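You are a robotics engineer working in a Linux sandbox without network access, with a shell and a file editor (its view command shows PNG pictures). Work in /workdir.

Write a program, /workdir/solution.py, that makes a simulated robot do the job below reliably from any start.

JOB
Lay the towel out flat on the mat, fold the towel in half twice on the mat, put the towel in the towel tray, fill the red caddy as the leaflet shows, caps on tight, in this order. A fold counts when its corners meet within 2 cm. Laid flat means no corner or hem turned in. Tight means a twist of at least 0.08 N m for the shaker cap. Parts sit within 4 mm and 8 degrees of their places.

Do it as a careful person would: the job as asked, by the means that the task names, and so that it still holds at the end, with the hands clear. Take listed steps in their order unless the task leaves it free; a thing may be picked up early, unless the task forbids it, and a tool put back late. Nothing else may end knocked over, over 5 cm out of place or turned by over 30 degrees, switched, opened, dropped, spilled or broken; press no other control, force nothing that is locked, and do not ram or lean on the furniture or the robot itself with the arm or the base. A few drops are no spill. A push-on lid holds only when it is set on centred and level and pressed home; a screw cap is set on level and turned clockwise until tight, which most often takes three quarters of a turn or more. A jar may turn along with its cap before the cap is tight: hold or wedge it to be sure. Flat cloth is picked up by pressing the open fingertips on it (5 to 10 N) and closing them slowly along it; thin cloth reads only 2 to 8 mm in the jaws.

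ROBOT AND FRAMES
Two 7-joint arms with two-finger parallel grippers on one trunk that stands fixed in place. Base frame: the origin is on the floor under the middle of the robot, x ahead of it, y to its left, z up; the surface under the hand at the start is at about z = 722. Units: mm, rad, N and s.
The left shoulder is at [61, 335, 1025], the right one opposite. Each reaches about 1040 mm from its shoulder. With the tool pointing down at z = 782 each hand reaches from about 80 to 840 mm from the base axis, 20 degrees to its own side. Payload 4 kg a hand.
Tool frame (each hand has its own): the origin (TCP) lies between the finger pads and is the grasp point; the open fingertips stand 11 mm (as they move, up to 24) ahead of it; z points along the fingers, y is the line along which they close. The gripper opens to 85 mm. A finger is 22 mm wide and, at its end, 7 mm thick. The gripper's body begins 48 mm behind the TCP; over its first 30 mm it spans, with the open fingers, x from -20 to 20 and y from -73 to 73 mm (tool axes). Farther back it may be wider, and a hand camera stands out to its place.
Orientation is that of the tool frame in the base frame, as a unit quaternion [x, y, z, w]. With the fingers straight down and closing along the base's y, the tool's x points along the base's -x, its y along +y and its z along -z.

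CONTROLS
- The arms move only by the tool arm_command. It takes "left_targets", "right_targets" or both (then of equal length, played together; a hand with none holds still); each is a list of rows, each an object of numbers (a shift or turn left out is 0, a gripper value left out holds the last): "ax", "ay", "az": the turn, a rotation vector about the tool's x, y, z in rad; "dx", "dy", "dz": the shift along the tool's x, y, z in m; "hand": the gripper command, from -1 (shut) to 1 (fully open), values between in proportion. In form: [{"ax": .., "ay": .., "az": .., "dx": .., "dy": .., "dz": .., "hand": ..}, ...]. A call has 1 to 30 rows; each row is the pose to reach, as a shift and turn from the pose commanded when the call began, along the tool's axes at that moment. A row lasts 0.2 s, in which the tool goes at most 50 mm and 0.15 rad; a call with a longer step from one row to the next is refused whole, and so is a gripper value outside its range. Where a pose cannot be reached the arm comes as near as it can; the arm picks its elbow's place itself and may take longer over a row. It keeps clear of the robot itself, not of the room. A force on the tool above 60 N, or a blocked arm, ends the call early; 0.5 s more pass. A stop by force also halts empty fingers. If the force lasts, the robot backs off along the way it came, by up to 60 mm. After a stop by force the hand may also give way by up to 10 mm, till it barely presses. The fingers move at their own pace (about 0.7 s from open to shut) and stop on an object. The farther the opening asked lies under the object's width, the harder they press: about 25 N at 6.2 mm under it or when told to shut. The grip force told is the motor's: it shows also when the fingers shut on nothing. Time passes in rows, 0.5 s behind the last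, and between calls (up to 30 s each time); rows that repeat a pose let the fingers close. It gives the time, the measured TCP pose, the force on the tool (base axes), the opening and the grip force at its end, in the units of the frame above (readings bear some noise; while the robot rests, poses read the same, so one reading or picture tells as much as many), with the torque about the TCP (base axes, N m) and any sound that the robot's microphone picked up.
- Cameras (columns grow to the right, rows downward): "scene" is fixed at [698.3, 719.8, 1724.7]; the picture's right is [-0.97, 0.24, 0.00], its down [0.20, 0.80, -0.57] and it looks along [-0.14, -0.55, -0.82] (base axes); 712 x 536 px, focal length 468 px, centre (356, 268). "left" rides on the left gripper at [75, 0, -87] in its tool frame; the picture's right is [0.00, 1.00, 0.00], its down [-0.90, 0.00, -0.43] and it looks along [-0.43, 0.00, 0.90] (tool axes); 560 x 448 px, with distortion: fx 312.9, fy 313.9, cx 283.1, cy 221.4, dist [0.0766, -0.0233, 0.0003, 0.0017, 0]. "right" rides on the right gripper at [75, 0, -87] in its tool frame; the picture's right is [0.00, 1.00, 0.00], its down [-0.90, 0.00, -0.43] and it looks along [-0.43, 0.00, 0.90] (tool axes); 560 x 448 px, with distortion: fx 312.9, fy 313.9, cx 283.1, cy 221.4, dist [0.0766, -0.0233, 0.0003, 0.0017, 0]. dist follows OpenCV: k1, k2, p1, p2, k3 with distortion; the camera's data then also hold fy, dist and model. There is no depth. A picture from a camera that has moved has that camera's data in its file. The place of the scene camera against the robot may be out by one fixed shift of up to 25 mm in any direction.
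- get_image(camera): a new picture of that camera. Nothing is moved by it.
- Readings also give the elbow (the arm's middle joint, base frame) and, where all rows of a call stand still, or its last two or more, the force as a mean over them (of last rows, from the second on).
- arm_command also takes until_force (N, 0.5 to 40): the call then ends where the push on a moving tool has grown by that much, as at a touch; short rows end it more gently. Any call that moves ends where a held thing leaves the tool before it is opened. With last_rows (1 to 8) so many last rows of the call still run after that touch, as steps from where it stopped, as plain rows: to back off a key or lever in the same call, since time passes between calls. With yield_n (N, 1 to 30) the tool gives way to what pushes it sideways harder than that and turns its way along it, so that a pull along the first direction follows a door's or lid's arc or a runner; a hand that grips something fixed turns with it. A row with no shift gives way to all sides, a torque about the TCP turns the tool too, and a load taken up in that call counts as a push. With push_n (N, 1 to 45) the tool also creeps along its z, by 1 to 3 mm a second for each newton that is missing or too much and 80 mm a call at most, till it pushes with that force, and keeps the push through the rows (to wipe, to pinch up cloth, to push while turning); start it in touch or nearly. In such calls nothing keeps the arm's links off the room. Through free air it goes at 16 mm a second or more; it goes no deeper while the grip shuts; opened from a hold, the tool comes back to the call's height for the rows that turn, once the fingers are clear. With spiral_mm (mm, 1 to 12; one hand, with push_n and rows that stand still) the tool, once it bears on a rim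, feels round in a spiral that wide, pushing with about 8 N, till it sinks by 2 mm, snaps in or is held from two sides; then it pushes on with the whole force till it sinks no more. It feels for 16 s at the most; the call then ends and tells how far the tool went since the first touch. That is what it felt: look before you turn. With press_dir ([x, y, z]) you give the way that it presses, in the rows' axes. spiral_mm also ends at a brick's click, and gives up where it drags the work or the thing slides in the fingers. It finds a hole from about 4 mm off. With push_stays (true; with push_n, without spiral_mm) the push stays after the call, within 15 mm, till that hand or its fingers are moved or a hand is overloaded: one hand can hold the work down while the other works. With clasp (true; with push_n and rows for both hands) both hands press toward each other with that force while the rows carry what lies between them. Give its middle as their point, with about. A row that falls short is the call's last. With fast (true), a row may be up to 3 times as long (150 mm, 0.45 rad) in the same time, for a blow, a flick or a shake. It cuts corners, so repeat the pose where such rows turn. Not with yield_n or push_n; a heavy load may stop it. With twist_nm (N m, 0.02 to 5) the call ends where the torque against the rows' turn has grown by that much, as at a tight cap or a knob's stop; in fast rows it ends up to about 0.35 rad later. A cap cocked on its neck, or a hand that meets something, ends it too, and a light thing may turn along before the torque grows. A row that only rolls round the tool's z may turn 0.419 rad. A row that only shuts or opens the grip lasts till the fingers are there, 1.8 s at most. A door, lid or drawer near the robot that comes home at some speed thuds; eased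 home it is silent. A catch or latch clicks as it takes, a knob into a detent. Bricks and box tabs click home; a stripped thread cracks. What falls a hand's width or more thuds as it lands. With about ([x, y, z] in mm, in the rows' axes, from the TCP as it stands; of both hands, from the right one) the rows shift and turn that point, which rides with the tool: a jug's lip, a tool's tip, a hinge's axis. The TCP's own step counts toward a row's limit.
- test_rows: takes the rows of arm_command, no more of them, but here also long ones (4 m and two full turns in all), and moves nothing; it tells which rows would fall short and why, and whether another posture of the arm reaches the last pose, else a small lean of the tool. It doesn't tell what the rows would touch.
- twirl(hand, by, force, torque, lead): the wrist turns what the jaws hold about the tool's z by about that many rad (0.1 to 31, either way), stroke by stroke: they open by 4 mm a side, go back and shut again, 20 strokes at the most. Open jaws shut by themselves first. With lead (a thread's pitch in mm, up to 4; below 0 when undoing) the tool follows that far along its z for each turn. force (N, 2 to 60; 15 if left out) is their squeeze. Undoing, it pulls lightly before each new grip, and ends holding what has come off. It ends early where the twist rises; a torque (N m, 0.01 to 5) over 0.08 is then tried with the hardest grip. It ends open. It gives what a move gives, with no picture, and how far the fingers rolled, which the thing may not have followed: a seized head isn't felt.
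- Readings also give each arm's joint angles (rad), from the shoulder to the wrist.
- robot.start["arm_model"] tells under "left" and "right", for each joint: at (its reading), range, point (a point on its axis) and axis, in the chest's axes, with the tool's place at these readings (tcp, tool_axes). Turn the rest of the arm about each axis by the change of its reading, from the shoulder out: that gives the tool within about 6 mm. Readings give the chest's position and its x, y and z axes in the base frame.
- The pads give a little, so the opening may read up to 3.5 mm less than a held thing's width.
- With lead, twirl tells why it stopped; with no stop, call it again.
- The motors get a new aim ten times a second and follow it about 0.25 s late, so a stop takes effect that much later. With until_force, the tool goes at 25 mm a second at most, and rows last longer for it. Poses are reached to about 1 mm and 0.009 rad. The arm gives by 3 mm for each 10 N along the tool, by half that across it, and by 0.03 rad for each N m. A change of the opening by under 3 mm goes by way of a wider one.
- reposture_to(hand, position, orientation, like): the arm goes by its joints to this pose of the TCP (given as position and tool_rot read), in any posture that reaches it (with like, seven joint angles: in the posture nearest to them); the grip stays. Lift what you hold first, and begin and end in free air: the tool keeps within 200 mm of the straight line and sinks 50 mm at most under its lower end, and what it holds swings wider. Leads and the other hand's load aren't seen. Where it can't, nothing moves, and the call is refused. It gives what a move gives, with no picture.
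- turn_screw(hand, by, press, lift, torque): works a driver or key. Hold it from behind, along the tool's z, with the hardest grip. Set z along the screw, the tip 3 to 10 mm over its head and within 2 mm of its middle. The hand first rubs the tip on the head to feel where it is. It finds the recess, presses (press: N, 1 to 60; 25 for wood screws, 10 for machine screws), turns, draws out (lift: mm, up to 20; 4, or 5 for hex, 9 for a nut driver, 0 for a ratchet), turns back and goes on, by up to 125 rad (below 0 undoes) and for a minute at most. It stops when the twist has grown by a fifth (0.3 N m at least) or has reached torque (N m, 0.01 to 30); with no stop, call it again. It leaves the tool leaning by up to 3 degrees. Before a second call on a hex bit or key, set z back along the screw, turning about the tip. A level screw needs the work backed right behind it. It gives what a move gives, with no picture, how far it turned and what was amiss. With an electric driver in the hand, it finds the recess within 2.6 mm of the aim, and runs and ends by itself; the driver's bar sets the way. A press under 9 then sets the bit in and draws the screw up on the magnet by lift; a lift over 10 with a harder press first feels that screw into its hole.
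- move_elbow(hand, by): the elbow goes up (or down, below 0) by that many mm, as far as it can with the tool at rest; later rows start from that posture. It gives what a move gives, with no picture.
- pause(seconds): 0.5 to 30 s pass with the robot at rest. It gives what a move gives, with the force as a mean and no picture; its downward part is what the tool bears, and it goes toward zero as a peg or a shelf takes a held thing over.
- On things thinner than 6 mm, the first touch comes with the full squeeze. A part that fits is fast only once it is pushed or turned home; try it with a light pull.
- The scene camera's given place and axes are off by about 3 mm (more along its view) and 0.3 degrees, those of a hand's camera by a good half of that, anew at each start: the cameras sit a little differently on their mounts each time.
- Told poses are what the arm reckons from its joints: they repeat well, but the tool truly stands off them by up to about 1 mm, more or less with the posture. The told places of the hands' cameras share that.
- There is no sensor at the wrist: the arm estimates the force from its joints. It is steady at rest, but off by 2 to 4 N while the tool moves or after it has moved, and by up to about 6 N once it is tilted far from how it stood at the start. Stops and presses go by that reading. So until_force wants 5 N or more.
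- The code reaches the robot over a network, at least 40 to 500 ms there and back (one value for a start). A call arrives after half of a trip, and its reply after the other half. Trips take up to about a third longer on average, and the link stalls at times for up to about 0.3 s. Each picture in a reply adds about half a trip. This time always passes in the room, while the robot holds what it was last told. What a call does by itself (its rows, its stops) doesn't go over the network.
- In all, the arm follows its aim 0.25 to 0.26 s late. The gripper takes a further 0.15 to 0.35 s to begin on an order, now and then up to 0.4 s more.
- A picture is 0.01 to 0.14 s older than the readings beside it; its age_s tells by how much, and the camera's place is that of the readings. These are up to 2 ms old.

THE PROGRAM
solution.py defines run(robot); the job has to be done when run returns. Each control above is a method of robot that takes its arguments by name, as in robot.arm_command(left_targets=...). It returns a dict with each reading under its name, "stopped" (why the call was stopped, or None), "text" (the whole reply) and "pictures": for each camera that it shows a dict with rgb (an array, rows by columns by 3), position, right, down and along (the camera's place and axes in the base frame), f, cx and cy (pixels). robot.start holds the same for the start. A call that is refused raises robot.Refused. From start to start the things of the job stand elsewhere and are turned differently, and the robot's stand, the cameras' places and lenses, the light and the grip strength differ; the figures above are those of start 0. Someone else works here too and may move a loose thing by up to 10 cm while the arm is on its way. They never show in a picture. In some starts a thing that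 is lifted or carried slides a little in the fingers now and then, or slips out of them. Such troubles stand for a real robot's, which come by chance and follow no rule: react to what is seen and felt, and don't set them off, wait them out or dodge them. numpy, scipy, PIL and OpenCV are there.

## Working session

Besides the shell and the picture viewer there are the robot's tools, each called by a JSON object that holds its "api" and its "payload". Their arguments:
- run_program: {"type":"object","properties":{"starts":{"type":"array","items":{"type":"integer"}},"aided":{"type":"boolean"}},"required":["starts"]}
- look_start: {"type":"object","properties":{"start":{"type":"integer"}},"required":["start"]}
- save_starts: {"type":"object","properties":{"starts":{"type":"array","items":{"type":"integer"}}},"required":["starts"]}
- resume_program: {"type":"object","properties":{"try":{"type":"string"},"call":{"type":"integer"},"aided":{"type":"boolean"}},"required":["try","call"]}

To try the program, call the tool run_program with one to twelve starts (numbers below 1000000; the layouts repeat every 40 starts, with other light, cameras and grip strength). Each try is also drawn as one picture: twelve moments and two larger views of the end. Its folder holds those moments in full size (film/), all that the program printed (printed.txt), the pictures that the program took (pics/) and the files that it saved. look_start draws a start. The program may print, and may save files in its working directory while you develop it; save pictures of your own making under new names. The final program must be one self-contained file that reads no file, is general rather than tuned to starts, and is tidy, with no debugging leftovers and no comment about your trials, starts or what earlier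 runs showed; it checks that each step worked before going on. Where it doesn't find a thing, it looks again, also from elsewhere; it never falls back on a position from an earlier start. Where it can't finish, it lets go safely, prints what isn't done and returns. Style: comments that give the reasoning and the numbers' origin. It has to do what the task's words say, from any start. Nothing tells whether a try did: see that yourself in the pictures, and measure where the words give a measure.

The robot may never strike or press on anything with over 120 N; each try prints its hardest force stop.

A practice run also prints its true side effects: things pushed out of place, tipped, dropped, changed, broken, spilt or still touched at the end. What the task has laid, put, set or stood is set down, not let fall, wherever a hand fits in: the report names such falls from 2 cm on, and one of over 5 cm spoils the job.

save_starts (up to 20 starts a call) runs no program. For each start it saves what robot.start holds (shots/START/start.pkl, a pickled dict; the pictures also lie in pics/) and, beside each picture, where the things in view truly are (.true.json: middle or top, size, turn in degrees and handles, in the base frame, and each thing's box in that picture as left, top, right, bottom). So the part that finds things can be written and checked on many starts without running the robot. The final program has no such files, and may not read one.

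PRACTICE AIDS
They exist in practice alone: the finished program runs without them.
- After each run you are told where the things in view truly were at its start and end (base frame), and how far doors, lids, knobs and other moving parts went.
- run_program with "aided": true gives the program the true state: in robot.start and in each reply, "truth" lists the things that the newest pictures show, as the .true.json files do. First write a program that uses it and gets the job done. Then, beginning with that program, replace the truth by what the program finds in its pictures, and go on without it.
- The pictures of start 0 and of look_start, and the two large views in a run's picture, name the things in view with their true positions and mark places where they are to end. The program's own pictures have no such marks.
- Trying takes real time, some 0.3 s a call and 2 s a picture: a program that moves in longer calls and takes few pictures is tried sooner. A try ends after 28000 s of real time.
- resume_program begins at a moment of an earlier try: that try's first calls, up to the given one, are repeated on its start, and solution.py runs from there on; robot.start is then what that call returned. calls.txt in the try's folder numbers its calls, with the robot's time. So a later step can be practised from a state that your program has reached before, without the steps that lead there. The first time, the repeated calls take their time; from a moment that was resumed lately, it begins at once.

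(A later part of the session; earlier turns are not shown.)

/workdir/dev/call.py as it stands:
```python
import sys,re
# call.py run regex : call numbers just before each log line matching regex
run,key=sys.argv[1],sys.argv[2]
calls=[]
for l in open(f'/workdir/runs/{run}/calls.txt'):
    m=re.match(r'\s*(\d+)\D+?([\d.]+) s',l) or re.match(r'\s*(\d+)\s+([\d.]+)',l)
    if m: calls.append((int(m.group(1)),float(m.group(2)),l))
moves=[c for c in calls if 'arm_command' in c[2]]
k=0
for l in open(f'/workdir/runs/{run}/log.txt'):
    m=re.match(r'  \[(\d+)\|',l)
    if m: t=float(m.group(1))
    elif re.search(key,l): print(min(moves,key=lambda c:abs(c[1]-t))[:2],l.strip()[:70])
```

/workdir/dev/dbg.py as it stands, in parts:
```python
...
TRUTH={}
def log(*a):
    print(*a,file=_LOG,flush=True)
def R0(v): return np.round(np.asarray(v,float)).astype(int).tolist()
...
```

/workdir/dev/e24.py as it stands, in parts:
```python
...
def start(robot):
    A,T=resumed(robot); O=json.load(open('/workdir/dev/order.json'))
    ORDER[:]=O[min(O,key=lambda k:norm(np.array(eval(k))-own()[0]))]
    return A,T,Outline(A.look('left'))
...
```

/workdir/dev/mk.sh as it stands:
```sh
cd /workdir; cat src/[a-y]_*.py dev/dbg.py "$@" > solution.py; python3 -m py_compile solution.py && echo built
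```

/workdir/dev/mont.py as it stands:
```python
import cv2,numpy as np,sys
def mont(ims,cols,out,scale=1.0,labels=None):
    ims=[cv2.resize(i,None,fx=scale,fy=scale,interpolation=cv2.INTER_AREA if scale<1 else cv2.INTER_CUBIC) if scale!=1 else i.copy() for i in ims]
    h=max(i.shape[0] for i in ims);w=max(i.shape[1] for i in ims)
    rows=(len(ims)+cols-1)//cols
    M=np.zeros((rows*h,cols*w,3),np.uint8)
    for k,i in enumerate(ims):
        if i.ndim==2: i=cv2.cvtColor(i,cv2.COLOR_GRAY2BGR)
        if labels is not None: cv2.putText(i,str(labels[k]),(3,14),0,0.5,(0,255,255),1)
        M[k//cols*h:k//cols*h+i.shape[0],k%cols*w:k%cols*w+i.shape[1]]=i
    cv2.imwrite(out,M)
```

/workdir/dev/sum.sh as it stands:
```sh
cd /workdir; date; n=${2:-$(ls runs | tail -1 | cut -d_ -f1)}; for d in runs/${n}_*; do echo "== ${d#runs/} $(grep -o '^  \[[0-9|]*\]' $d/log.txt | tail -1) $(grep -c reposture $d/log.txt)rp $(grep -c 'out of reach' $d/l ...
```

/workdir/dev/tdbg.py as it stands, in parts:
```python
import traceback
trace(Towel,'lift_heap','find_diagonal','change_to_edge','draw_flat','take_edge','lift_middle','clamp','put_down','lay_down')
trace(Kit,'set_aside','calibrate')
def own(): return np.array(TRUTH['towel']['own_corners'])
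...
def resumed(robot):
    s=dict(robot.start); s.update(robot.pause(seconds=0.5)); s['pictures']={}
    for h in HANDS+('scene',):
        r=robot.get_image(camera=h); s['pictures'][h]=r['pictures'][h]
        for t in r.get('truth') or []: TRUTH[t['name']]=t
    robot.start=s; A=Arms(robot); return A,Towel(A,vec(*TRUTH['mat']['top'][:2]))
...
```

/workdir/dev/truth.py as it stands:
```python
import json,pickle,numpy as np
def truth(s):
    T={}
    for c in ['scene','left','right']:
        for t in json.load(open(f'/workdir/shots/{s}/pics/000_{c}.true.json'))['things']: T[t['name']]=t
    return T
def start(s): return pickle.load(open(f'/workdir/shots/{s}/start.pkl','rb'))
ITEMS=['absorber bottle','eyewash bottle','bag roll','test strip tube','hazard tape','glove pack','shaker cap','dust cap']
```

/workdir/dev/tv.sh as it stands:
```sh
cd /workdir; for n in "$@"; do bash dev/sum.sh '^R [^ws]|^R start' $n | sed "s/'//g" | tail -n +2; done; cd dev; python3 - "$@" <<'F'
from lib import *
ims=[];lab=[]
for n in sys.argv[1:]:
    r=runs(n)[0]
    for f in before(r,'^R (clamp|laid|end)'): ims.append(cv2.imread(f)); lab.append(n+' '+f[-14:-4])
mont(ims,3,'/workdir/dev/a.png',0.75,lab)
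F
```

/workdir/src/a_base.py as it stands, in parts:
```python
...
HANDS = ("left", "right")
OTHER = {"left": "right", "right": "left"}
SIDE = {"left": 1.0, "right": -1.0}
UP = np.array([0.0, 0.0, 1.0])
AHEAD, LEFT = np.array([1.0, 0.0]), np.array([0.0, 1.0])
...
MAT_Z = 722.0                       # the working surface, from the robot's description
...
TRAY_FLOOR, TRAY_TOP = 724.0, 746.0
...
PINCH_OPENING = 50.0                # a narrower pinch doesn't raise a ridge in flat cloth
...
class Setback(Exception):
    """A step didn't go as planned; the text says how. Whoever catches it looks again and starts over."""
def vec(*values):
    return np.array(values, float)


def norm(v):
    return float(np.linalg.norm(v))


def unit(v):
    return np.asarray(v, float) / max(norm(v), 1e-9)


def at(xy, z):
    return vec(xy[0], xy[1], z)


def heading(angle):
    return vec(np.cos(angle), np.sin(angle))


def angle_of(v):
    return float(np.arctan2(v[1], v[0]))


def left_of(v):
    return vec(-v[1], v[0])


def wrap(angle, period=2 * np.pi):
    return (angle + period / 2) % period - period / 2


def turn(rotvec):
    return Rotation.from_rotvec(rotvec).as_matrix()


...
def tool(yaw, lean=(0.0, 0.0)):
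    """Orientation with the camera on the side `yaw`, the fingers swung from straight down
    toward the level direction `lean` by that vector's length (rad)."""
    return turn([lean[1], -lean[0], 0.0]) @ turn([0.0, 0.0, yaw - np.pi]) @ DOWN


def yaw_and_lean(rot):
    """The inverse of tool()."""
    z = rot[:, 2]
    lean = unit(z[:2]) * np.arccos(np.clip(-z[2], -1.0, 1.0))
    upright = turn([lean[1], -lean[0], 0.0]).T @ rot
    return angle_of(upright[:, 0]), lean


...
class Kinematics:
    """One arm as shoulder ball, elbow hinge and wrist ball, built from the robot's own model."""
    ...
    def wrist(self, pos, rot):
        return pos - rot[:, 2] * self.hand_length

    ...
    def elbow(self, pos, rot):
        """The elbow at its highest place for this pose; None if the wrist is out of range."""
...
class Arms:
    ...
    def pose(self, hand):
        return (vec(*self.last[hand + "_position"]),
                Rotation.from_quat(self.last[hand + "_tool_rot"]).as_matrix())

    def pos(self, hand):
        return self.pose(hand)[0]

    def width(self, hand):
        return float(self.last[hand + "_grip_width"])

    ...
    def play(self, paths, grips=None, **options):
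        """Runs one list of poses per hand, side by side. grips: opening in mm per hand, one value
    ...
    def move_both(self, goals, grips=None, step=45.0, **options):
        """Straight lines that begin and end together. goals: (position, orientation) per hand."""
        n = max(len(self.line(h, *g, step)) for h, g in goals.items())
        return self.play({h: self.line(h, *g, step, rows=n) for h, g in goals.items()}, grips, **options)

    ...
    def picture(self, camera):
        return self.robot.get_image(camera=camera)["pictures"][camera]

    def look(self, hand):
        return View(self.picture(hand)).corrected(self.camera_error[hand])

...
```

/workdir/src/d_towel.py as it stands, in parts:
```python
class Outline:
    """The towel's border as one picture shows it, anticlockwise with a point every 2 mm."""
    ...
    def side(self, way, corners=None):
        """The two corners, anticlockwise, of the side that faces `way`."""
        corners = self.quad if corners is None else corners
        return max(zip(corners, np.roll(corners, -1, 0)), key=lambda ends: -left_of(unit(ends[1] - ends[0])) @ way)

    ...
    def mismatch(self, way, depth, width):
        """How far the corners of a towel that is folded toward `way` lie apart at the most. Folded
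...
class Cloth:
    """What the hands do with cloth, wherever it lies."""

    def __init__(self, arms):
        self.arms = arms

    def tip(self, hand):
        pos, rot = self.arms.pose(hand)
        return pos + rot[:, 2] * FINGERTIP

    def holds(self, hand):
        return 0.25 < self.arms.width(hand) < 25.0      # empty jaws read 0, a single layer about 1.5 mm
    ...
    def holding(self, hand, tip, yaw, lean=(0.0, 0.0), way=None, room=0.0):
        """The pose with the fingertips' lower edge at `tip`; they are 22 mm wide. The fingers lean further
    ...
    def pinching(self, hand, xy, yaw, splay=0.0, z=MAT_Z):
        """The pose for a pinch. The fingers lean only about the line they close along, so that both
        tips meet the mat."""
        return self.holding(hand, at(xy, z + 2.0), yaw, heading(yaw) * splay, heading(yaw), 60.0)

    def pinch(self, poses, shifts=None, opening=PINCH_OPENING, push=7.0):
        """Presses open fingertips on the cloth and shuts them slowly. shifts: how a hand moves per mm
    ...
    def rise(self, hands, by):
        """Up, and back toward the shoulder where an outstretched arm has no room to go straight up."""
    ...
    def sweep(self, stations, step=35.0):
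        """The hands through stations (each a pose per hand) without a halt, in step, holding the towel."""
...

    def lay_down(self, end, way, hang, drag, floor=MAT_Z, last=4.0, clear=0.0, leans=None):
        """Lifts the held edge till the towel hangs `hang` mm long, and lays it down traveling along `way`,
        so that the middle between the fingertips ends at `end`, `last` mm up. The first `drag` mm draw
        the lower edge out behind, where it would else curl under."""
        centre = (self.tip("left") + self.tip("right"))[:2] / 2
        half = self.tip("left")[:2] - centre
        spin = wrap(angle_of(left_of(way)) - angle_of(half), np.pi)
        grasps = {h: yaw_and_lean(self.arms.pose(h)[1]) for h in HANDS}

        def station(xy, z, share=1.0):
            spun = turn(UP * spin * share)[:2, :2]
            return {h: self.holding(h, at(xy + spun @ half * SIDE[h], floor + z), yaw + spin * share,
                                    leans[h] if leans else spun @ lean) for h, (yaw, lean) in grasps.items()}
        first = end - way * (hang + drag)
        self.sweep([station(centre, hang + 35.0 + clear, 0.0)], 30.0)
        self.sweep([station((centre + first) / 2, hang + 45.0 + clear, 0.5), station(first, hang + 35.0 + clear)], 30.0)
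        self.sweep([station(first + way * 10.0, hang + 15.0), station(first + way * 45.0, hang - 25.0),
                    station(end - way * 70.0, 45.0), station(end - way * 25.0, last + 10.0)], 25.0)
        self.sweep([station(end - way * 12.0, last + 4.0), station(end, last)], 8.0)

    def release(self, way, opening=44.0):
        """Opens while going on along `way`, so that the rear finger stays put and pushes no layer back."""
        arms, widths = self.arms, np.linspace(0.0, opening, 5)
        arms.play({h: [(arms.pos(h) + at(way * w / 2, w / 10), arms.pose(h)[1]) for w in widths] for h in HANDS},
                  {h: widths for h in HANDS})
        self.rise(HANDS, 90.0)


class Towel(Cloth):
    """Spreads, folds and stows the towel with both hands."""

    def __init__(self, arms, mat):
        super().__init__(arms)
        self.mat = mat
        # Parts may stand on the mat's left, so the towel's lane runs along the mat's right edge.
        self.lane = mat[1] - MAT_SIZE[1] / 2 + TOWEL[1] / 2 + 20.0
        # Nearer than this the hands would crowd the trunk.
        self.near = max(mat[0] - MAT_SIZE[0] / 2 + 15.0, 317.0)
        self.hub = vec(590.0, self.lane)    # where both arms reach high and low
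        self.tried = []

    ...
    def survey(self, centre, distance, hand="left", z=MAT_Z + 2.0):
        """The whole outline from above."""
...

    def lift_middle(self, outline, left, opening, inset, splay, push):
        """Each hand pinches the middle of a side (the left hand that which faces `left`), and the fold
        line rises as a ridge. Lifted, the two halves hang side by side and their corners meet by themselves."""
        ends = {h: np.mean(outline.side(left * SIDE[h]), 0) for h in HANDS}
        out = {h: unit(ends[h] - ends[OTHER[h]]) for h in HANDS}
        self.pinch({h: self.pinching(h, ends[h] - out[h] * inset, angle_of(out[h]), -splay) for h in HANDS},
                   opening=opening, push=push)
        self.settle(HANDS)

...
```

View /workdir/dev/a.png

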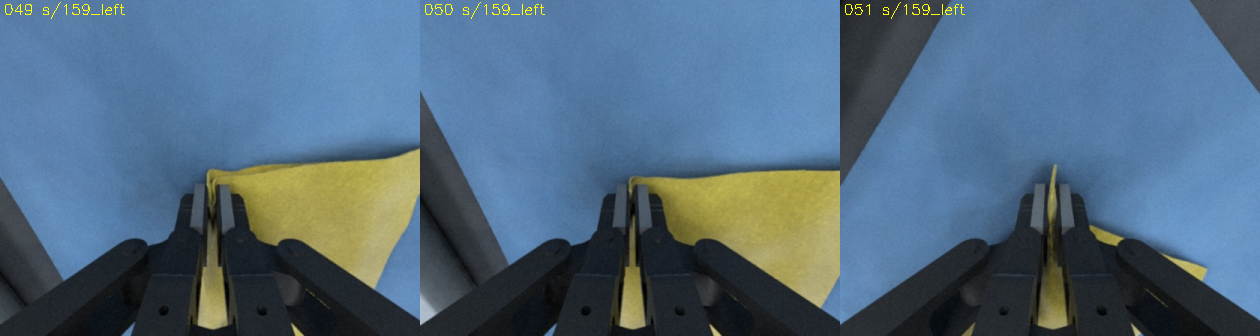

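```bash
cd /workdir/dev; cat > arms.py <<'F'
from lib import *
S=start(0); K={h:Kinematics(S,h) for h in HANDS}
def chain(h,pos,rot):
    k=K[h]; e=k.elbow(pos,rot); w=k.wrist(pos,rot)
    if e is None: return None
    t=np.linspace(0,1,25)[:,None]
    return np.vstack([a+(b-a)*t for a,b in ((k.shoulder,e),(e,w),(w,pos-rot[:,2]*130))])
def gap(P):
    a,b=(chain(h,*P[h]) for h in HANDS)
    return round(float(np.linalg.norm(a[:,None]-b,axis=2).min()))
class FA: kin=K
C=Cloth(FA)
F
python3 - <<'F'
from arms import *
k=K['left']; print(k.upper,k.fore,k.hand_length,k.limits.round(2).tolist())
print('049',gap({'left':(vec(421,-102,934),tool(np.pi,AHEAD*0.3)),'right':(vec(602,-112,935),tool(0,-AHEAD*0.3))}))
print('046',gap({'left':(vec(431,-65,829),tool(np.pi)),'right':(vec(590,-76,848),tool(0))}))
print('046 mat',gap({'left':(vec(431,-65,748),tool(np.pi)),'right':(vec(590,-76,748),tool(0))}))
print('051',gap({'left':(vec(428,-64,880),tool(np.pi,AHEAD*0.22)),'right':(vec(596,-75,901),tool(0,-AHEAD*0.22))}))
for ll,rl,ls,rs in ((0.5,0.5,0.2,0.2),(0.9,0.2,0.2,0.2),(0.9,0.5,0.2,0.2),(0.7,0.3,0.3,0.1),(0.7,0.0,0.2,0.2)):
    print('leans',ll,rl,ls,rs)
    for xn in (320,400,470):
        for z in (730,820,930):
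            row=[]
            for y in (0,-100,-200,-300,-400,-520):
                try:
                    P={'left':C.holding('left',vec(xn,y,z),np.pi,vec(ls,-ll)),'right':C.holding('right',vec(xn+165,y,z),0,vec(-rs,-rl))}
                    row.append('%d(%.1f)'%(gap(P),norm(yaw_and_lean(P['left'][1])[1])))
                except Setback: row.append('x')
            print('  ',xn,z,*row)
F
```

```text
420.76684755336885 314.3446834288756 309.5000161550884 [[-3.05, 3.05], [-2.2, 2.2], [-3.05, 3.05], [0.03, 2.53], [-3.05, 3.05], [-2.04, 2.04], [-3.05, 3.05]]
049 130
046 115
046 mat 120
051 150
leans 0.5 0.5 0.2 0.2
   320 730 193(0.5) 207(0.5) 212(0.5) 182(0.5) 140(0.5) 113(0.5)
   320 820 208(0.5) 214(0.5) 209(0.5) 162(0.5) 114(0.5) 87(0.6)
   320 930 181(0.5) 188(0.5) 180(0.5) 141(0.5) 91(0.5) 67(0.6)
   400 730 191(0.5) 189(0.5) 196(0.5) 178(0.5) 152(0.5) 151(0.6)
   400 820 174(0.5) 176(0.5) 178(0.5) 160(0.5) 128(0.5) 119(0.6)
   400 930 175(0.6) 152(0.5) 144(0.5) 129(0.5) 95(0.5) 89(0.7)
   470 730 174(0.5) 161(0.5) 156(0.5) 161(0.5) 148(0.5) 173(0.7)
   470 820 163(0.5) 142(0.5) 134(0.5) 132(0.5) 120(0.5) 136(0.7)
   470 930 165(0.6) 129(0.5) 106(0.5) 90(0.5) 71(0.5) 94(0.8)
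leans 0.9 0.2 0.2 0.2
   320 730 216(0.7) 227(0.9) 246(0.9) 246(0.9) 246(0.9) 209(0.9)
   320 820 216(0.7) 246(0.9) 246(0.9) 246(0.9) 239(0.9) 172(0.9)
   320 930 234(0.8) 246(0.9) 246(0.9) 245(0.9) 201(0.9) 150(0.9)
   400 730 246(0.9) 246(0.9) 246(0.9) 246(0.9) 246(0.9) 241(0.9)
   400 820 246(0.9) 246(0.9) 246(0.9) 246(0.9) 246(0.9) 214(0.9)
   400 930 242(0.9) 246(0.9) 246(0.9) 246(0.9) 229(0.9) 177(0.9)
   470 730 237(0.9) 246(0.9) 246(0.9) 246(0.9) 246(0.9) 246(0.9)
   470 820 233(0.9) 246(0.9) 246(0.9) 246(0.9) 246(0.9) 224(0.9)
   470 930 226(0.9) 241(0.9) 246(0.9) 246(0.9) 218(0.9) 176(0.9)
leans 0.9 0.5 0.2 0.2
   320 730 197(0.7) 179(0.9) 219(0.9) 229(0.9) 229(0.9) 195(0.9)
   320 820 203(0.7) 229(0.9) 229(0.9) 229(0.9) 225(0.9) 159(0.9)
   320 930 210(0.8) 229(0.9) 229(0.9) 228(0.9) 188(0.9) 138(0.9)
   400 730 220(0.9) 229(0.9) 229(0.9) 229(0.9) 229(0.9) 220(0.9)
   400 820 220(0.9) 229(0.9) 229(0.9) 229(0.9) 229(0.9) 195(0.9)
   400 930 211(0.9) 224(0.9) 229(0.9) 229(0.9) 206(0.9) 161(0.9)
   470 730 201(0.9) 218(0.9) 229(0.9) 229(0.9) 229(0.9) 229(0.9)
   470 820 201(0.9) 218(0.9) 229(0.9) 229(0.9) 229(0.9) 202(0.9)
   470 930 193(0.9) 207(0.9) 199(0.9) 199(0.9) 179(0.9) 158(0.9)
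leans 0.7 0.3 0.3 0.1
   320 730 204(0.5) 216(0.8) 214(0.6) 219(0.6) 205(0.8) 148(0.8)
   320 820 209(0.6) 230(0.8) 222(0.7) 220(0.7) 180(0.8) 119(0.8)
   320 930 225(0.7) 230(0.8) 230(0.8) 211(0.8) 157(0.8) 94(0.8)
   400 730 230(0.8) 230(0.8) 230(0.8) 230(0.8) 226(0.8) 185(0.8)
   400 820 230(0.8) 230(0.8) 230(0.8) 230(0.8) 205(0.8) 156(0.8)
   400 930 230(0.8) 230(0.8) 230(0.8) 225(0.8) 177(0.8) 123(0.8)
   470 730 220(0.8) 230(0.8) 230(0.8) 230(0.8) 225(0.7) 206(0.8)
   470 820 220(0.8) 230(0.8) 230(0.8) 230(0.8) 212(0.8) 173(0.8)
   470 930 210(0.8) 205(0.8) 217(0.8) 208(0.8) 176(0.8) 136(0.8)
leans 0.7 0.0 0.2 0.2
   320 730 229(0.6) 247(0.7) 247(0.7) 247(0.7) 228(0.7) 169(0.7)
   320 820 235(0.6) 247(0.7) 247(0.7) 247(0.7) 202(0.7) 139(0.7)
   320 930 247(0.7) 247(0.7) 247(0.7) 228(0.7) 175(0.7) 112(0.7)
   400 730 247(0.7) 247(0.7) 247(0.7) 247(0.7) 247(0.7) 204(0.7)
   400 820 247(0.7) 247(0.7) 247(0.7) 247(0.7) 229(0.7) 171(0.7)
   400 930 247(0.7) 247(0.7) 253(0.8) 247(0.7) 197(0.7) 135(0.7)
   470 730 247(0.7) 247(0.7) 247(0.7) 247(0.7) 242(0.7) 224(0.8)
   470 820 243(0.7) 247(0.7) 247(0.7) 247(0.7) 234(0.7) 185(0.8)
   470 930 235(0.7) 247(0.7) 253(0.8) 238(0.7) 194(0.7) 147(0.8)
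```

```bash
cd /workdir && python3 - <<'F'
s=open('src/d_towel.py').read()
a=s.index("    def lay_down(self"); b=s.index("class Towel(Cloth)")
s=s[:a]+'''    def lay_down(self, end, way, hang, drag, floor=MAT_Z, last=4.0, clear=0.0, leans=None):
        """Lifts the held edge till the towel hangs `hang` mm long, and lays it down traveling along `way`,
        so that the middle between the fingertips ends at `end`, `last` mm up. The first `drag` mm draw
        the lower edge out behind, where it would else curl under. leans: each hand's, aloft and landed."""
        centre = (self.tip("left") + self.tip("right"))[:2] / 2
        half = self.tip("left")[:2] - centre
        spin = wrap(angle_of(left_of(way)) - angle_of(half), np.pi)
        grasps = {h: yaw_and_lean(self.arms.pose(h)[1]) for h in HANDS}

        def station(xy, z, share=1.0):
            spun = turn(UP * spin * share)[:2, :2]
            return {h: self.holding(h, at(xy + spun @ half * SIDE[h], floor + z), yaw + spin * share,
                                    spun @ (leans[h][z < 50.0] if leans else lean)) for h, (yaw, lean) in grasps.items()}
        first = end - way * (hang + drag)
        self.sweep([station(centre, hang + 35.0 + clear, 0.0)], 30.0)
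        self.sweep([station((centre + first) / 2, hang + 40.0 + clear, 0.5), station(first, hang + 30.0 + clear)], 30.0)
        self.sweep([station(first + way * 10.0, hang + 15.0), station(first + way * 45.0, hang - 25.0),
                    station(end - way * 70.0, 45.0), station(end - way * 25.0, last + 10.0)], 25.0)
        self.sweep([station(end - way * 12.0, last + 4.0), station(end, last)], 8.0)

    def lay_leftward(self, end, hang, drag, floor=MAT_Z, clear=0.0):
        """For hands one behind the other. The left hand is the nearer one and lies flat, to pass under
        the right arm. Both land leaning back: a sharp bend at the fingertips would hold the lower layers
        back. They then slide off the fold, which falls flat."""
        arms = self.arms
        self.lay_down(end, LEFT, hang, drag, floor, 8.0, clear, {"left": (vec(0.2, -0.95), vec(0.2, -self.back)),
                                                                 "right": (vec(-0.2, -0.2), vec(-0.2, -self.back))})
        widths, poses = np.linspace(0.0, 26.0, 4), {h: arms.pose(h) for h in HANDS}
        arms.play({h: [(p + UP * 0.3 * w, r) for w in widths] for h, (p, r) in poses.items()}, {h: widths for h in HANDS})
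        arms.move_both({h: (arms.pos(h) - r[:, 2] * 60.0, r) for h, (_, r) in poses.items()}, step=15.0)
        arms.move_both({"left": (arms.pos("left") + vec(-20.0, 60.0, 80.0), poses["left"][1]),
                        "right": (arms.pos("right") + vec(0.0, -30.0, 80.0), tool(0.0))})

    def release(self, way, opening=44.0):
        """Opens while going on along `way`, so that the rear finger stays put and pushes no layer back."""
        arms, widths = self.arms, np.linspace(0.0, opening, 5)
        arms.play({h: [(arms.pos(h) + at(way * w / 2, w / 10), arms.pose(h)[1]) for w in widths] for h in HANDS},
                  {h: widths for h in HANDS})
        self.rise(HANDS, 90.0)


'''+s[b:]
a=s.index("    def lift_middle(self")
s=s[:a]+'''    def lift_middle(self, outline, left, opening, inset, splay, push, shift=0.0):
        """Each hand pinches the middle of a side (the left hand that which faces `left`), and the fold
        line rises as a ridge. Lifted, the two halves hang side by side and their corners meet by themselves."""
        ends = {h: np.mean(outline.side(left * SIDE[h]), 0) + shift for h in HANDS}
        out = {h: unit(ends[h] - ends[OTHER[h]]) for h in HANDS}
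        self.pinch({h: self.pinching(h, ends[h] - out[h] * inset, angle_of(out[h]), -splay) for h in HANDS},
                   opening=opening, push=push)
        self.settle(HANDS)

    def settle(self, hands):
        """Jaws that read over 10.5 mm are jammed on a flat patch of the top layer, and the layers in the
        ridge under it are loose. A little twist buckles that patch."""
        arms = self.arms
        jammed = [h for h in hands if arms.width(h) > 10.5]
        if jammed:
            arms.play({h: [(arms.pos(h) + UP * 3.0, arms.pose(h)[1] @ turn(UP * roll)) for roll in
                           (0.1, 0.2, 0.3, 0.18, 0.06, -0.06, -0.18, -0.3, -0.2, -0.1, 0.0)] for h in jammed})

    def fold_first(self, flat, tolerance):
        """Along x, so that the hems end near the robot. Returns the outline."""
        x = max(self.near + 65.0, 390.0)
        # A pinch gathers half its opening of each hanging half.
        self.lift_middle(flat, LEFT, PINCH_OPENING, 14.0, 0.0, 7.0)
        self.lay_down(vec(x + 175.0, self.lane), AHEAD, 175.0, 75.0)
        self.release(AHEAD)
        once = self.survey(vec(x + 100.0, self.lane), 380.0)
        if once.mismatch(AHEAD, 199.0, 296.0) > tolerance:
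            raise Setback("the corners don't meet after the first fold")
        return once

    def fold_second(self, once, tolerance):
        """Along y, so that all four corners end at the near right. Returns the outline."""
        end = vec(max(once.middle[0], 490.0), self.mat[1] - 45.0)
        # The hands work one behind the other, 145 mm apart, so they splay.
        self.lift_middle(once, -AHEAD, 60.0, 26.0, 0.22, 9.0, LEFT * self.shift)
        self.lay_leftward(end, 120.0, 75.0)
        twice = self.survey(end - LEFT * 45.0, 330.0)
        if twice.mismatch(LEFT, 148.0, 200.0) > tolerance:
            raise Setback("the corners don't meet after the second fold")
        return twice

    # Into the tray.

    def take_fold(self, folded, band):
        """Both hands take the second fold, where all layers are joined. The inner fingers pin the towel
        `band` mm from it. The outer ones, set a little lower, scoop the fold up against them."""
        far, near = folded.side(LEFT)
        along, opening = unit(far - near), band + 14.0
        inside = -left_of(along)
        self.pinch({h: self.holding(h, at(corner + along * SIDE[h] * 16.0 + inside * (band - opening / 2), MAT_Z + 4.5),
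                                    angle_of(-along * SIDE[h]), along * SIDE[h] * 0.08 + inside * 0.11, along, 60.0)
                    for h, corner in zip(HANDS, (near, far))}, {h: inside for h in HANDS}, opening, 8.0)
        self.settle(HANDS)

    def stow(self, folded, tray):
        """The towel hangs as it did for the second fold and is laid the same way round, so its layers
        end as they were. The tray's rim brushes the lower edge back."""
        self.take_fold(folded, self.band)
        way = left_of(heading(tray[1]))
        self.lay_leftward(tray[0] + way * (75.0 - self.band), 150.0 - self.band, 55.0, TRAY_FLOOR, 15.0)
        return self.survey(tray[0], 330.0, "right", TRAY_FLOOR + 4.0)
'''
s=s.replace('''    """What the hands do with cloth, wherever it lies."""
''','''    """What the hands do with cloth, wherever it lies."""
    back, shift, band = 0.5, 0.0, 32.0
''')
open('src/d_towel.py','w').write(s)
s=open('dev/tdbg.py').read()
s=s.replace("'clamp',","'take_fold',")
open('dev/tdbg.py','w').write(s)
F
python3 dev/call.py 036_start14 '^R seen 380'; grep -n "until_force" -B8 -A6 dev/old_towel2.py | sed -n 1,200p | grep -n "tauten" ; grep -n "def tauten" -A14 dev/old_towel2.py; grep -n "def draw_flat" -A42 dev/old_towel2.py
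cat > dev/e26.py <<'E'
ORDER=[]
def layers(tag,A,cam='scene'):
    A.picture(cam); C=own()[ORDER]; d=max(norm(a-b) for a in C for b in C)
    log('R',tag,round(d),str(R0(C-np.r_[C[:,:2].mean(0),C[:,2].min()])).replace(', ',','),'z',round(C[:,2].min()-722),round(TRUTH['towel']['top_z']-722),[A.width(h) for h in HANDS])
def body(robot):
    A,T=resumed(robot); once=Outline(A.look('left')); tray=(T.mat+vec(-90,-395),0.0)
    ORDER[:]=range(4)
    layers('start',A)
    f=T.fold_second(once,60.0); layers('laid',A,'left')
    tf=T.take_fold
    def take(*a): tf(*a); layers('clamp',A,'left')
    T.take_fold=take
    T.stow(f,tray); layers('end',A,'right')
E
bash dev/mk.sh dev/tdbg.py dev/e26.py
```

```text
(103, 211.2) R seen 380 [197, 198, 293, 293] d3 [4, 5, 294, 295, 295, 296] d2 [5, 2
6:240-    def tauten(self, poses, most):
240:    def tauten(self, poses, most):
241-        """Moves the hands apart till the cloth pulls; poses(width) gives their poses. Returns a
242-        width just short of that."""
243-        self.arms.move_both(poses(most), step=7.0, until_force=6.0)
244-        return norm(self.arms.pos("left") - self.arms.pos("right")) - 7.0
245-
246-    def change_to_edge(self, width):
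247-        """Held by its diagonal, the towel hangs as two triangles. Their tips are drawn out on the
248-        mat, and the right hand changes to the one that shares a short edge with the left hand's corner."""
249-        arms = self.arms
250-        y, x = self.lane - 20.0, max(self.mat[0] - 200.0, 380.0)
251-
252-        def held(x, left, right):
253-            return {h: (vec(x, y + SIDE[h] * width / 2, z), inward(h, 0.5)) for h, z in zip(HANDS, (left, right))}
254-        self.sweep([held(x + 250.0, 1000.0, 1000.0)], 45.0)
292:    def draw_flat(self, way, width, clamped=()):
293-        """Hangs the towel by the held short edge and draws it over the mat, away from the robot
294-        (way 1) or toward it (-1): the held edge leads, and the drag straightens the rest."""
295-        arms = self.arms
296-        yaws = {h: 1.4 if h in clamped else self.corner_yaw(h, way) for h in HANDS}
297-        out = {h: -self.corner_frame(vec(0.0, -SIDE[h]), vec(-way, 0.0)) for h in HANDS}
298-
299-        def held(x, z, width, over=0.0):
300-            tips = {h: at(vec(x, self.lane + SIDE[h] * width / 2) + out[h] * over, MAT_Z + z) for h in HANDS}
301-            return {h: self.holding(h, tips[h], yaws[h], vec(0.3, 0.0)) if z > 100.0 else
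302-                    self.holding(h, tips[h], yaws[h], way=None if h in clamped else heading(yaws[h])) for h in HANDS}
303-        inset = 13.0 + 46.0 * np.sin(self.phi)
304-        end = self.near + (TOWEL[0] - inset if way > 0 else inset)
305-        end = max(end, 700.0 if way > 0 else 330.0)     # the drag must keep clear of the trunk
306-        middle, hang = float(np.clip(end - way * 400.0, 380.0, 620.0)), TOWEL[0] + 13.0 - inset
307-        self.sweep([held(middle, 250.0, width - 12.0), held(middle, hang + 35.0, width - 12.0)], 45.0)
308-        width = self.tauten(lambda w: held(middle, hang + 35.0, w), 320.0)
309-        if not all(self.holds(h) for h in HANDS):
310-            return False
311-        self.hook("hang", width)
312-        land = end - way * self.drag
313-        self.sweep([held(land - way * (hang + 60.0 - self.drag), hang + 5.0, width)], 30.0)
314-        self.sweep([held(land - way * (hang - 5.0 - self.drag), hang - 90.0, width), held(land - way * 70.0, 55.0, width),
315-                    held(land, 26.0, width)], 30.0)
316-        self.sweep([held(land, 13.0, width, -0.4 * self.sweep_in), held(land, 3.0, width, -self.sweep_in)], 8.0)
317-        self.hook("landed", width)
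318-        for hand in clamped:
319-            arms.grip(hand, 50.0)
320-        free = [h for h in HANDS if h not in clamped]
321-        self.unpinch({h: out[h] for h in free}, self.sweep_in + 3.0)
322-        if self.drag:
323-            arms.play({h: arms.line(h, arms.pos(h) + vec(way * self.drag, 0.0, 0.0), step=20.0) for h in free}, push_n=5.0)
324-        self.rise(HANDS, 110.0)
325-        return True
326-
327-    def take_edge(self, right, left, way):
328-        """Pinches both corners of a short edge."""
329-        along = unit(left - right)
330-        inside = left_of(along) * way
331-        grasps = {"right": self.corner_grasp("right", right, along, inside, way),
332-                  "left": self.corner_grasp("left", left, -along, inside, way)}
333-        if not self.pinch({h: g[0] for h, g in grasps.items()}, {h: g[1] for h, g in grasps.items()}):
334-            return False
built
```

{"api": "resume_program", "payload": {"try": "036_start14", "call": 102, "aided": true}}

```text
start 14: the program ran to its end; ended at 292 s after 38 calls; force stops 0; side effects: none; picture: runs/052_start14/film.png
truly, at the start (base frame, mm): towel middle [747.0, 207.0, 740.0], its own corners [[707.0, 252.0, 723.0], [811.0, 253.0, 731.0], [778.0, 194.0, 752.0], [642.0, 101.0, 723.0]], 27% lying open; mat top [600.0, 105.0, 722.0], turned -90.0 degrees; tray top [510.0, -290.0, 724.0], turned -90.0 degrees; spill kit caddy middle [508.0, 307.0, 738.0], turned -141.0 degrees; absorber bottle middle [627.0, 465.0, 757.0], turned 61.0 degrees; eyewash bottle middle [379.0, 590.0, 757.0], turned -78.0 degrees; bag roll middle [663.0, 271.0, 757.0], turned 88.0 degrees; test strip tube middle [369.0, 405.0, 750.0], turned 119.0 degrees; hazard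 tape middle [855.0, 511.0, 729.0], turned 47.0 degrees; glove pack middle [807.0, 383.0, 751.0], turned 74.0 degrees; shaker cap middle [686.0, 383.0, 727.0], turned -13.0 degrees; dust cap middle [678.0, 568.0, 730.0], turned 23.0 degrees
truly, at the end (base frame, mm): towel middle [510.0, -303.0, 728.0], its own corners [[417.0, -378.0, 725.0], [410.0, -361.0, 728.0], [409.0, -364.0, 725.0], [431.0, -391.0, 734.0]], 27% lying open; mat top [600.0, 105.0, 722.0], turned -90.0 degrees; tray top [510.0, -290.0, 724.0], turned -90.0 degrees; spill kit caddy middle [508.0, 307.0, 738.0], turned -141.0 degrees; absorber bottle middle [627.0, 465.0, 757.0], turned 61.0 degrees; eyewash bottle middle [379.0, 590.0, 757.0], turned -78.0 degrees; bag roll middle [663.0, 271.0, 757.0], turned 88.0 degrees; test strip tube middle [369.0, 405.0, 750.0], turned 119.0 degrees; hazard tape middle [855.0, 511.0, 729.0], turned 47.0 degrees; glove pack middle [807.0, 383.0, 751.0], turned 74.0 degrees; shaker cap middle [686.0, 383.0, 727.0], turned -13.0 degrees; dust cap middle [678.0, 568.0, 730.0], turned 23.0 degrees; towel tray middle [510.0, -290.0, 735.0], turned -90.0 degrees; leaflet middle [816.0, -318.0, 804.0], turned -91.0 degrees; lockout padlock middle [440.0, -643.0, 755.0], turned -8.0 degrees; pocket lamp middle [523.0, -658.0, 753.0], turned -90.0 degrees
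```

```bash
cd /workdir && bash dev/tv.sh 052; grep -h "^R w\|out of reach" runs/052*/log.txt | cut -c1-260; sed -n '98,106p' runs/036_start14/calls.txt | cut -c1-80
```

```text
== 052_start14   [291|562] 1rp 3oor
R start 296 [[-2,148,1],[-2,-148,2],[1,-147,0],[3,147,0]] z 1 15 [85.2,85.2]
R mis 24 [148,200]
R laid 25 [[-1,3,0],[-5,3,3],[-4,7,2],[11,-13,3]] z 1 23 [84.8,85.2]
R clamp 26 [[-1,2,0],[-6,6,5],[-5,6,3],[11,-14,3]] z 1 22 [4.4,7.6]
R end 37 [[0,-4,0],[-7,12,3],[-8,10,0],[14,-18,9]] z 3 25 [85.2,84.8]
R w [10.0, 4.0] 
  [241|460] n5 l [418,100,812]>[420,94,802] w26.4 F[1,0,1] r [579,89,817]>[578,82,800] w26.4 F[3,-1,-2]  ['right hand out of reach, : row 4 (row 4: joint 4 at its end (1 is at the shoulder); short by 7.0 mm and 0.0 rad)']
  [247|465] n35 l [507,74,955]>[436,128,907] w84.8 F[1,-1,0] r [430,-368,1080]>[523,-104,954] w85.2 F[2,0,-2]  ['left hand out of reach, : row 13 (row 13: joint 6, 7 at its end (1 is at the shoulder); short by 6.0 mm and 0.14 rad)']
  [248|465] n24 l [507,74,955]>[436,128,906] w84.8 F[0,0,0]  ['left hand out of reach, : row 1 (row 1: joint 6, 7 at its end (1 is at the shoulder); short by 4.0 mm and 0.122 rad)']
R w [4.4, 7.6] 
98 203.5 s arm_command
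99 208.7 s arm_command
100 208.9 s get_image
101 210.0 s arm_command
102 210.1 s get_image
103 211.2 s arm_command
104 211.3 s get_image
105 215.5 s arm_command
106 218.2 s arm_command
```

View /workdir/dev/a.png

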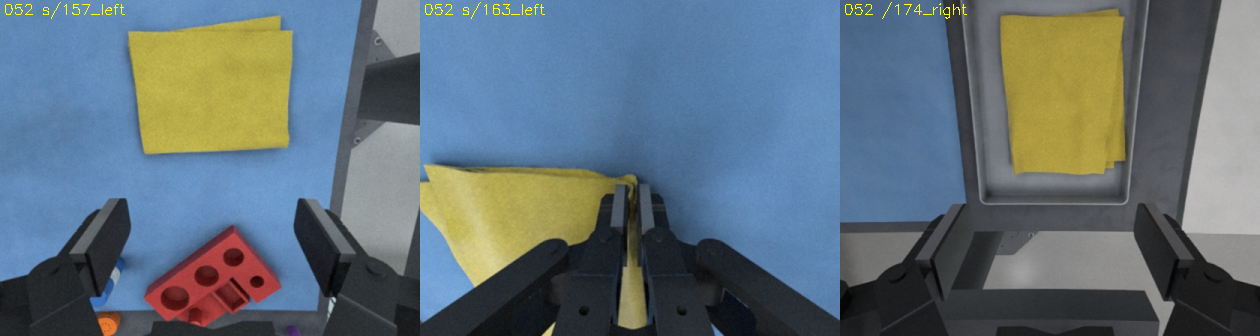

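```bash
cd /workdir; for d in runs/036_*; do echo "${d#runs/} $(grep -E '^R mat' $d/log.txt | grep -o 'push.*') $(grep -E '^R (w|seen 330)' $d/log.txt | sed 's/R //; s/, /,/g; s/seen 330 \[[0-9,]*\] d3//' | tr '\n' ' ' | cut -c1-170)"; done; grep -E "^  \[|^>" runs/052_start14/log.txt | sed -n 1,22p | cut -c1-150
```

```text
036_start0 push 16.0 
036_start13 push 16.0 
036_start14 push 9.0 w [2.4,2.8]  w [4.4,4.0]   [7,7,9,12,13,15] d2 [7,15] 0.26 34 w [4.8]  w [3.6]  
036_start25 push 16.0 
036_start30 push 9.0 w [2.4,2.8]  w [4.8,3.6]   [5,7,8,8,15,16] d2 [7,16] 0.24 31 w [5.2]  
036_start32 push 16.0 w [2.4,2.4]  w [4.4,4.4]   [6,10,14,26,34,34] d2 [10,34] 0.26 29 w [4.0]  w [2.4]  
036_start41 push 9.0 
036_start47 push 9.0 w [2.8,2.8]  w [4.4,3.6]   [2,4,6,12,12,14] d2 [4,14] 0.27 17 w [6.4]  w [2.4,2.8]  w [4.4,4.8]   [4,5,5,14,17,18] d2 [4,18] 0.26 15 w [4.8]  w [3.2]  
036_start50 push 9.0 
036_start56 push 16.0 
036_start58 push 9.0 w [2.4,2.4]  w [4.4,4.4]   [2,6,7,15,19,21] d2 [6,21] 0.27 27 w [4.8]  w [6.4]  
036_start73 push 16.0 
> lift_middle Outline [-1.0, -0.0] 60.0 26.0 0.22 9.0 [0.0, 0.0]
  [216|390] n13 l [414,11,803]>[414,10,803] w60.4 F[0,0,2] r [595,11,803]>[595,10,803] w60.4 F[2,0,-2]  
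  [218|392] n10 l [426,11,760]>[426,12,760] w60.4 F[-1,0,1] r [583,11,760]>[583,12,760] w60.4 F[2,-1,-1] {'until_force': 14.0} 
  [220|394] n3 l [426,11,750]>[427,11,750] w60.4 F[1,0,1] r [583,11,750]>[584,11,750] w60.4 F[2,1,-1]  
  [228|423] n10 l [426,11,750]>[428,11,750] w10.0 F[1,0,10] r [583,11,750]>[583,13,749] w4.0 F[2,0,9] {'push_n': 9.0} 
> lay_down [505.8, 60.0] [0.0, 1.0] 120.0 75.0 722.0 8.0 0.0 {'left': [[0.2, -1.0], [0.2, -0.5]], 'right': [[-0.2, -0.2], [-0.2, -0.5]]}
  [231|433] n7 l [430,30,892]>[430,32,888] w9.2 F[1,0,1] r [582,17,902]>[581,15,894] w4.0 F[2,-1,-2]  
  [233|438] n6 l [430,-116,887]>[430,-115,887] w9.2 F[-1,1,1] r [583,-130,897]>[583,-130,897] w4.0 F[3,0,-2]  
  [236|448] n12 l [429,46,763]>[428,47,764] w9.2 F[2,-1,1] r [579,44,763]>[581,43,762] w4.0 F[2,-2,-3]  
  [237|453] n4 l [429,71,753]>[429,72,753] w9.2 F[0,0,2] r [578,68,753]>[578,68,753] w4.4 F[3,-2,-2]  
  [239|457] n4 l [429,72,760]>[429,71,760] w26.4 F[0,-1,2] r [578,68,760]>[578,68,760] w26.4 F[1,-1,-2]  
  [241|460] n5 l [418,100,812]>[420,94,802] w26.4 F[1,0,1] r [579,89,817]>[578,82,800] w26.4 F[3,-1,-2]  ['right hand out of reach, : row 4 (row 4: jo
  [243|462] n3 l [400,154,882]>[400,155,882] w26.4 F[1,-1,1] r [578,52,880]>[577,52,880] w26.4 F[0,-1,-3]  
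  [247|465] n35 l [507,74,955]>[436,128,907] w84.8 F[1,-1,0] r [430,-368,1080]>[523,-104,954] w85.2 F[2,0,-2]  ['left hand out of reach, : row 13 (row
  [248|465] n24 l [507,74,955]>[436,128,906] w84.8 F[0,0,0]  ['left hand out of reach, : row 1 (row 1: joint 6, 7 at its end (1 is at the shoulder); s
  [258|472] n7 r [430,-368,1080]>[430,-366,1081] w85.2 F[2,-1,-4]  
> take_fold Outline 32.0
  [262|476] n13 l [412,79,806]>[412,78,806] w46.0 F[0,0,1] r [595,86,806]>[596,86,807] w46.0 F[1,-1,0]  
  [265|478] n10 l [417,73,761]>[417,73,762] w46.0 F[0,-1,0] r [591,80,761]>[590,79,761] w46.0 F[2,0,-3] {'until_force': 14.0} 
  [266|480] n3 l [417,73,751]>[416,72,751] w46.0 F[1,0,1] r [591,80,751]>[591,81,752] w46.0 F[2,0,-1]  
  [270|493] n10 l [418,50,751]>[420,49,750] w4.4 F[2,1,8] r [592,57,752]>[592,60,750] w7.6 F[0,2,8] {'push_n': 8.0} 
> lay_down [510.0, -247.0] [0.0, 1.0] 118.0 55.0 724.0 8.0 15.0 {'left': [[0.2, -1.0], [0.2, -0.5]], 'right': [[-0.2, -0.2], [-0.2, -0.5]]}
```

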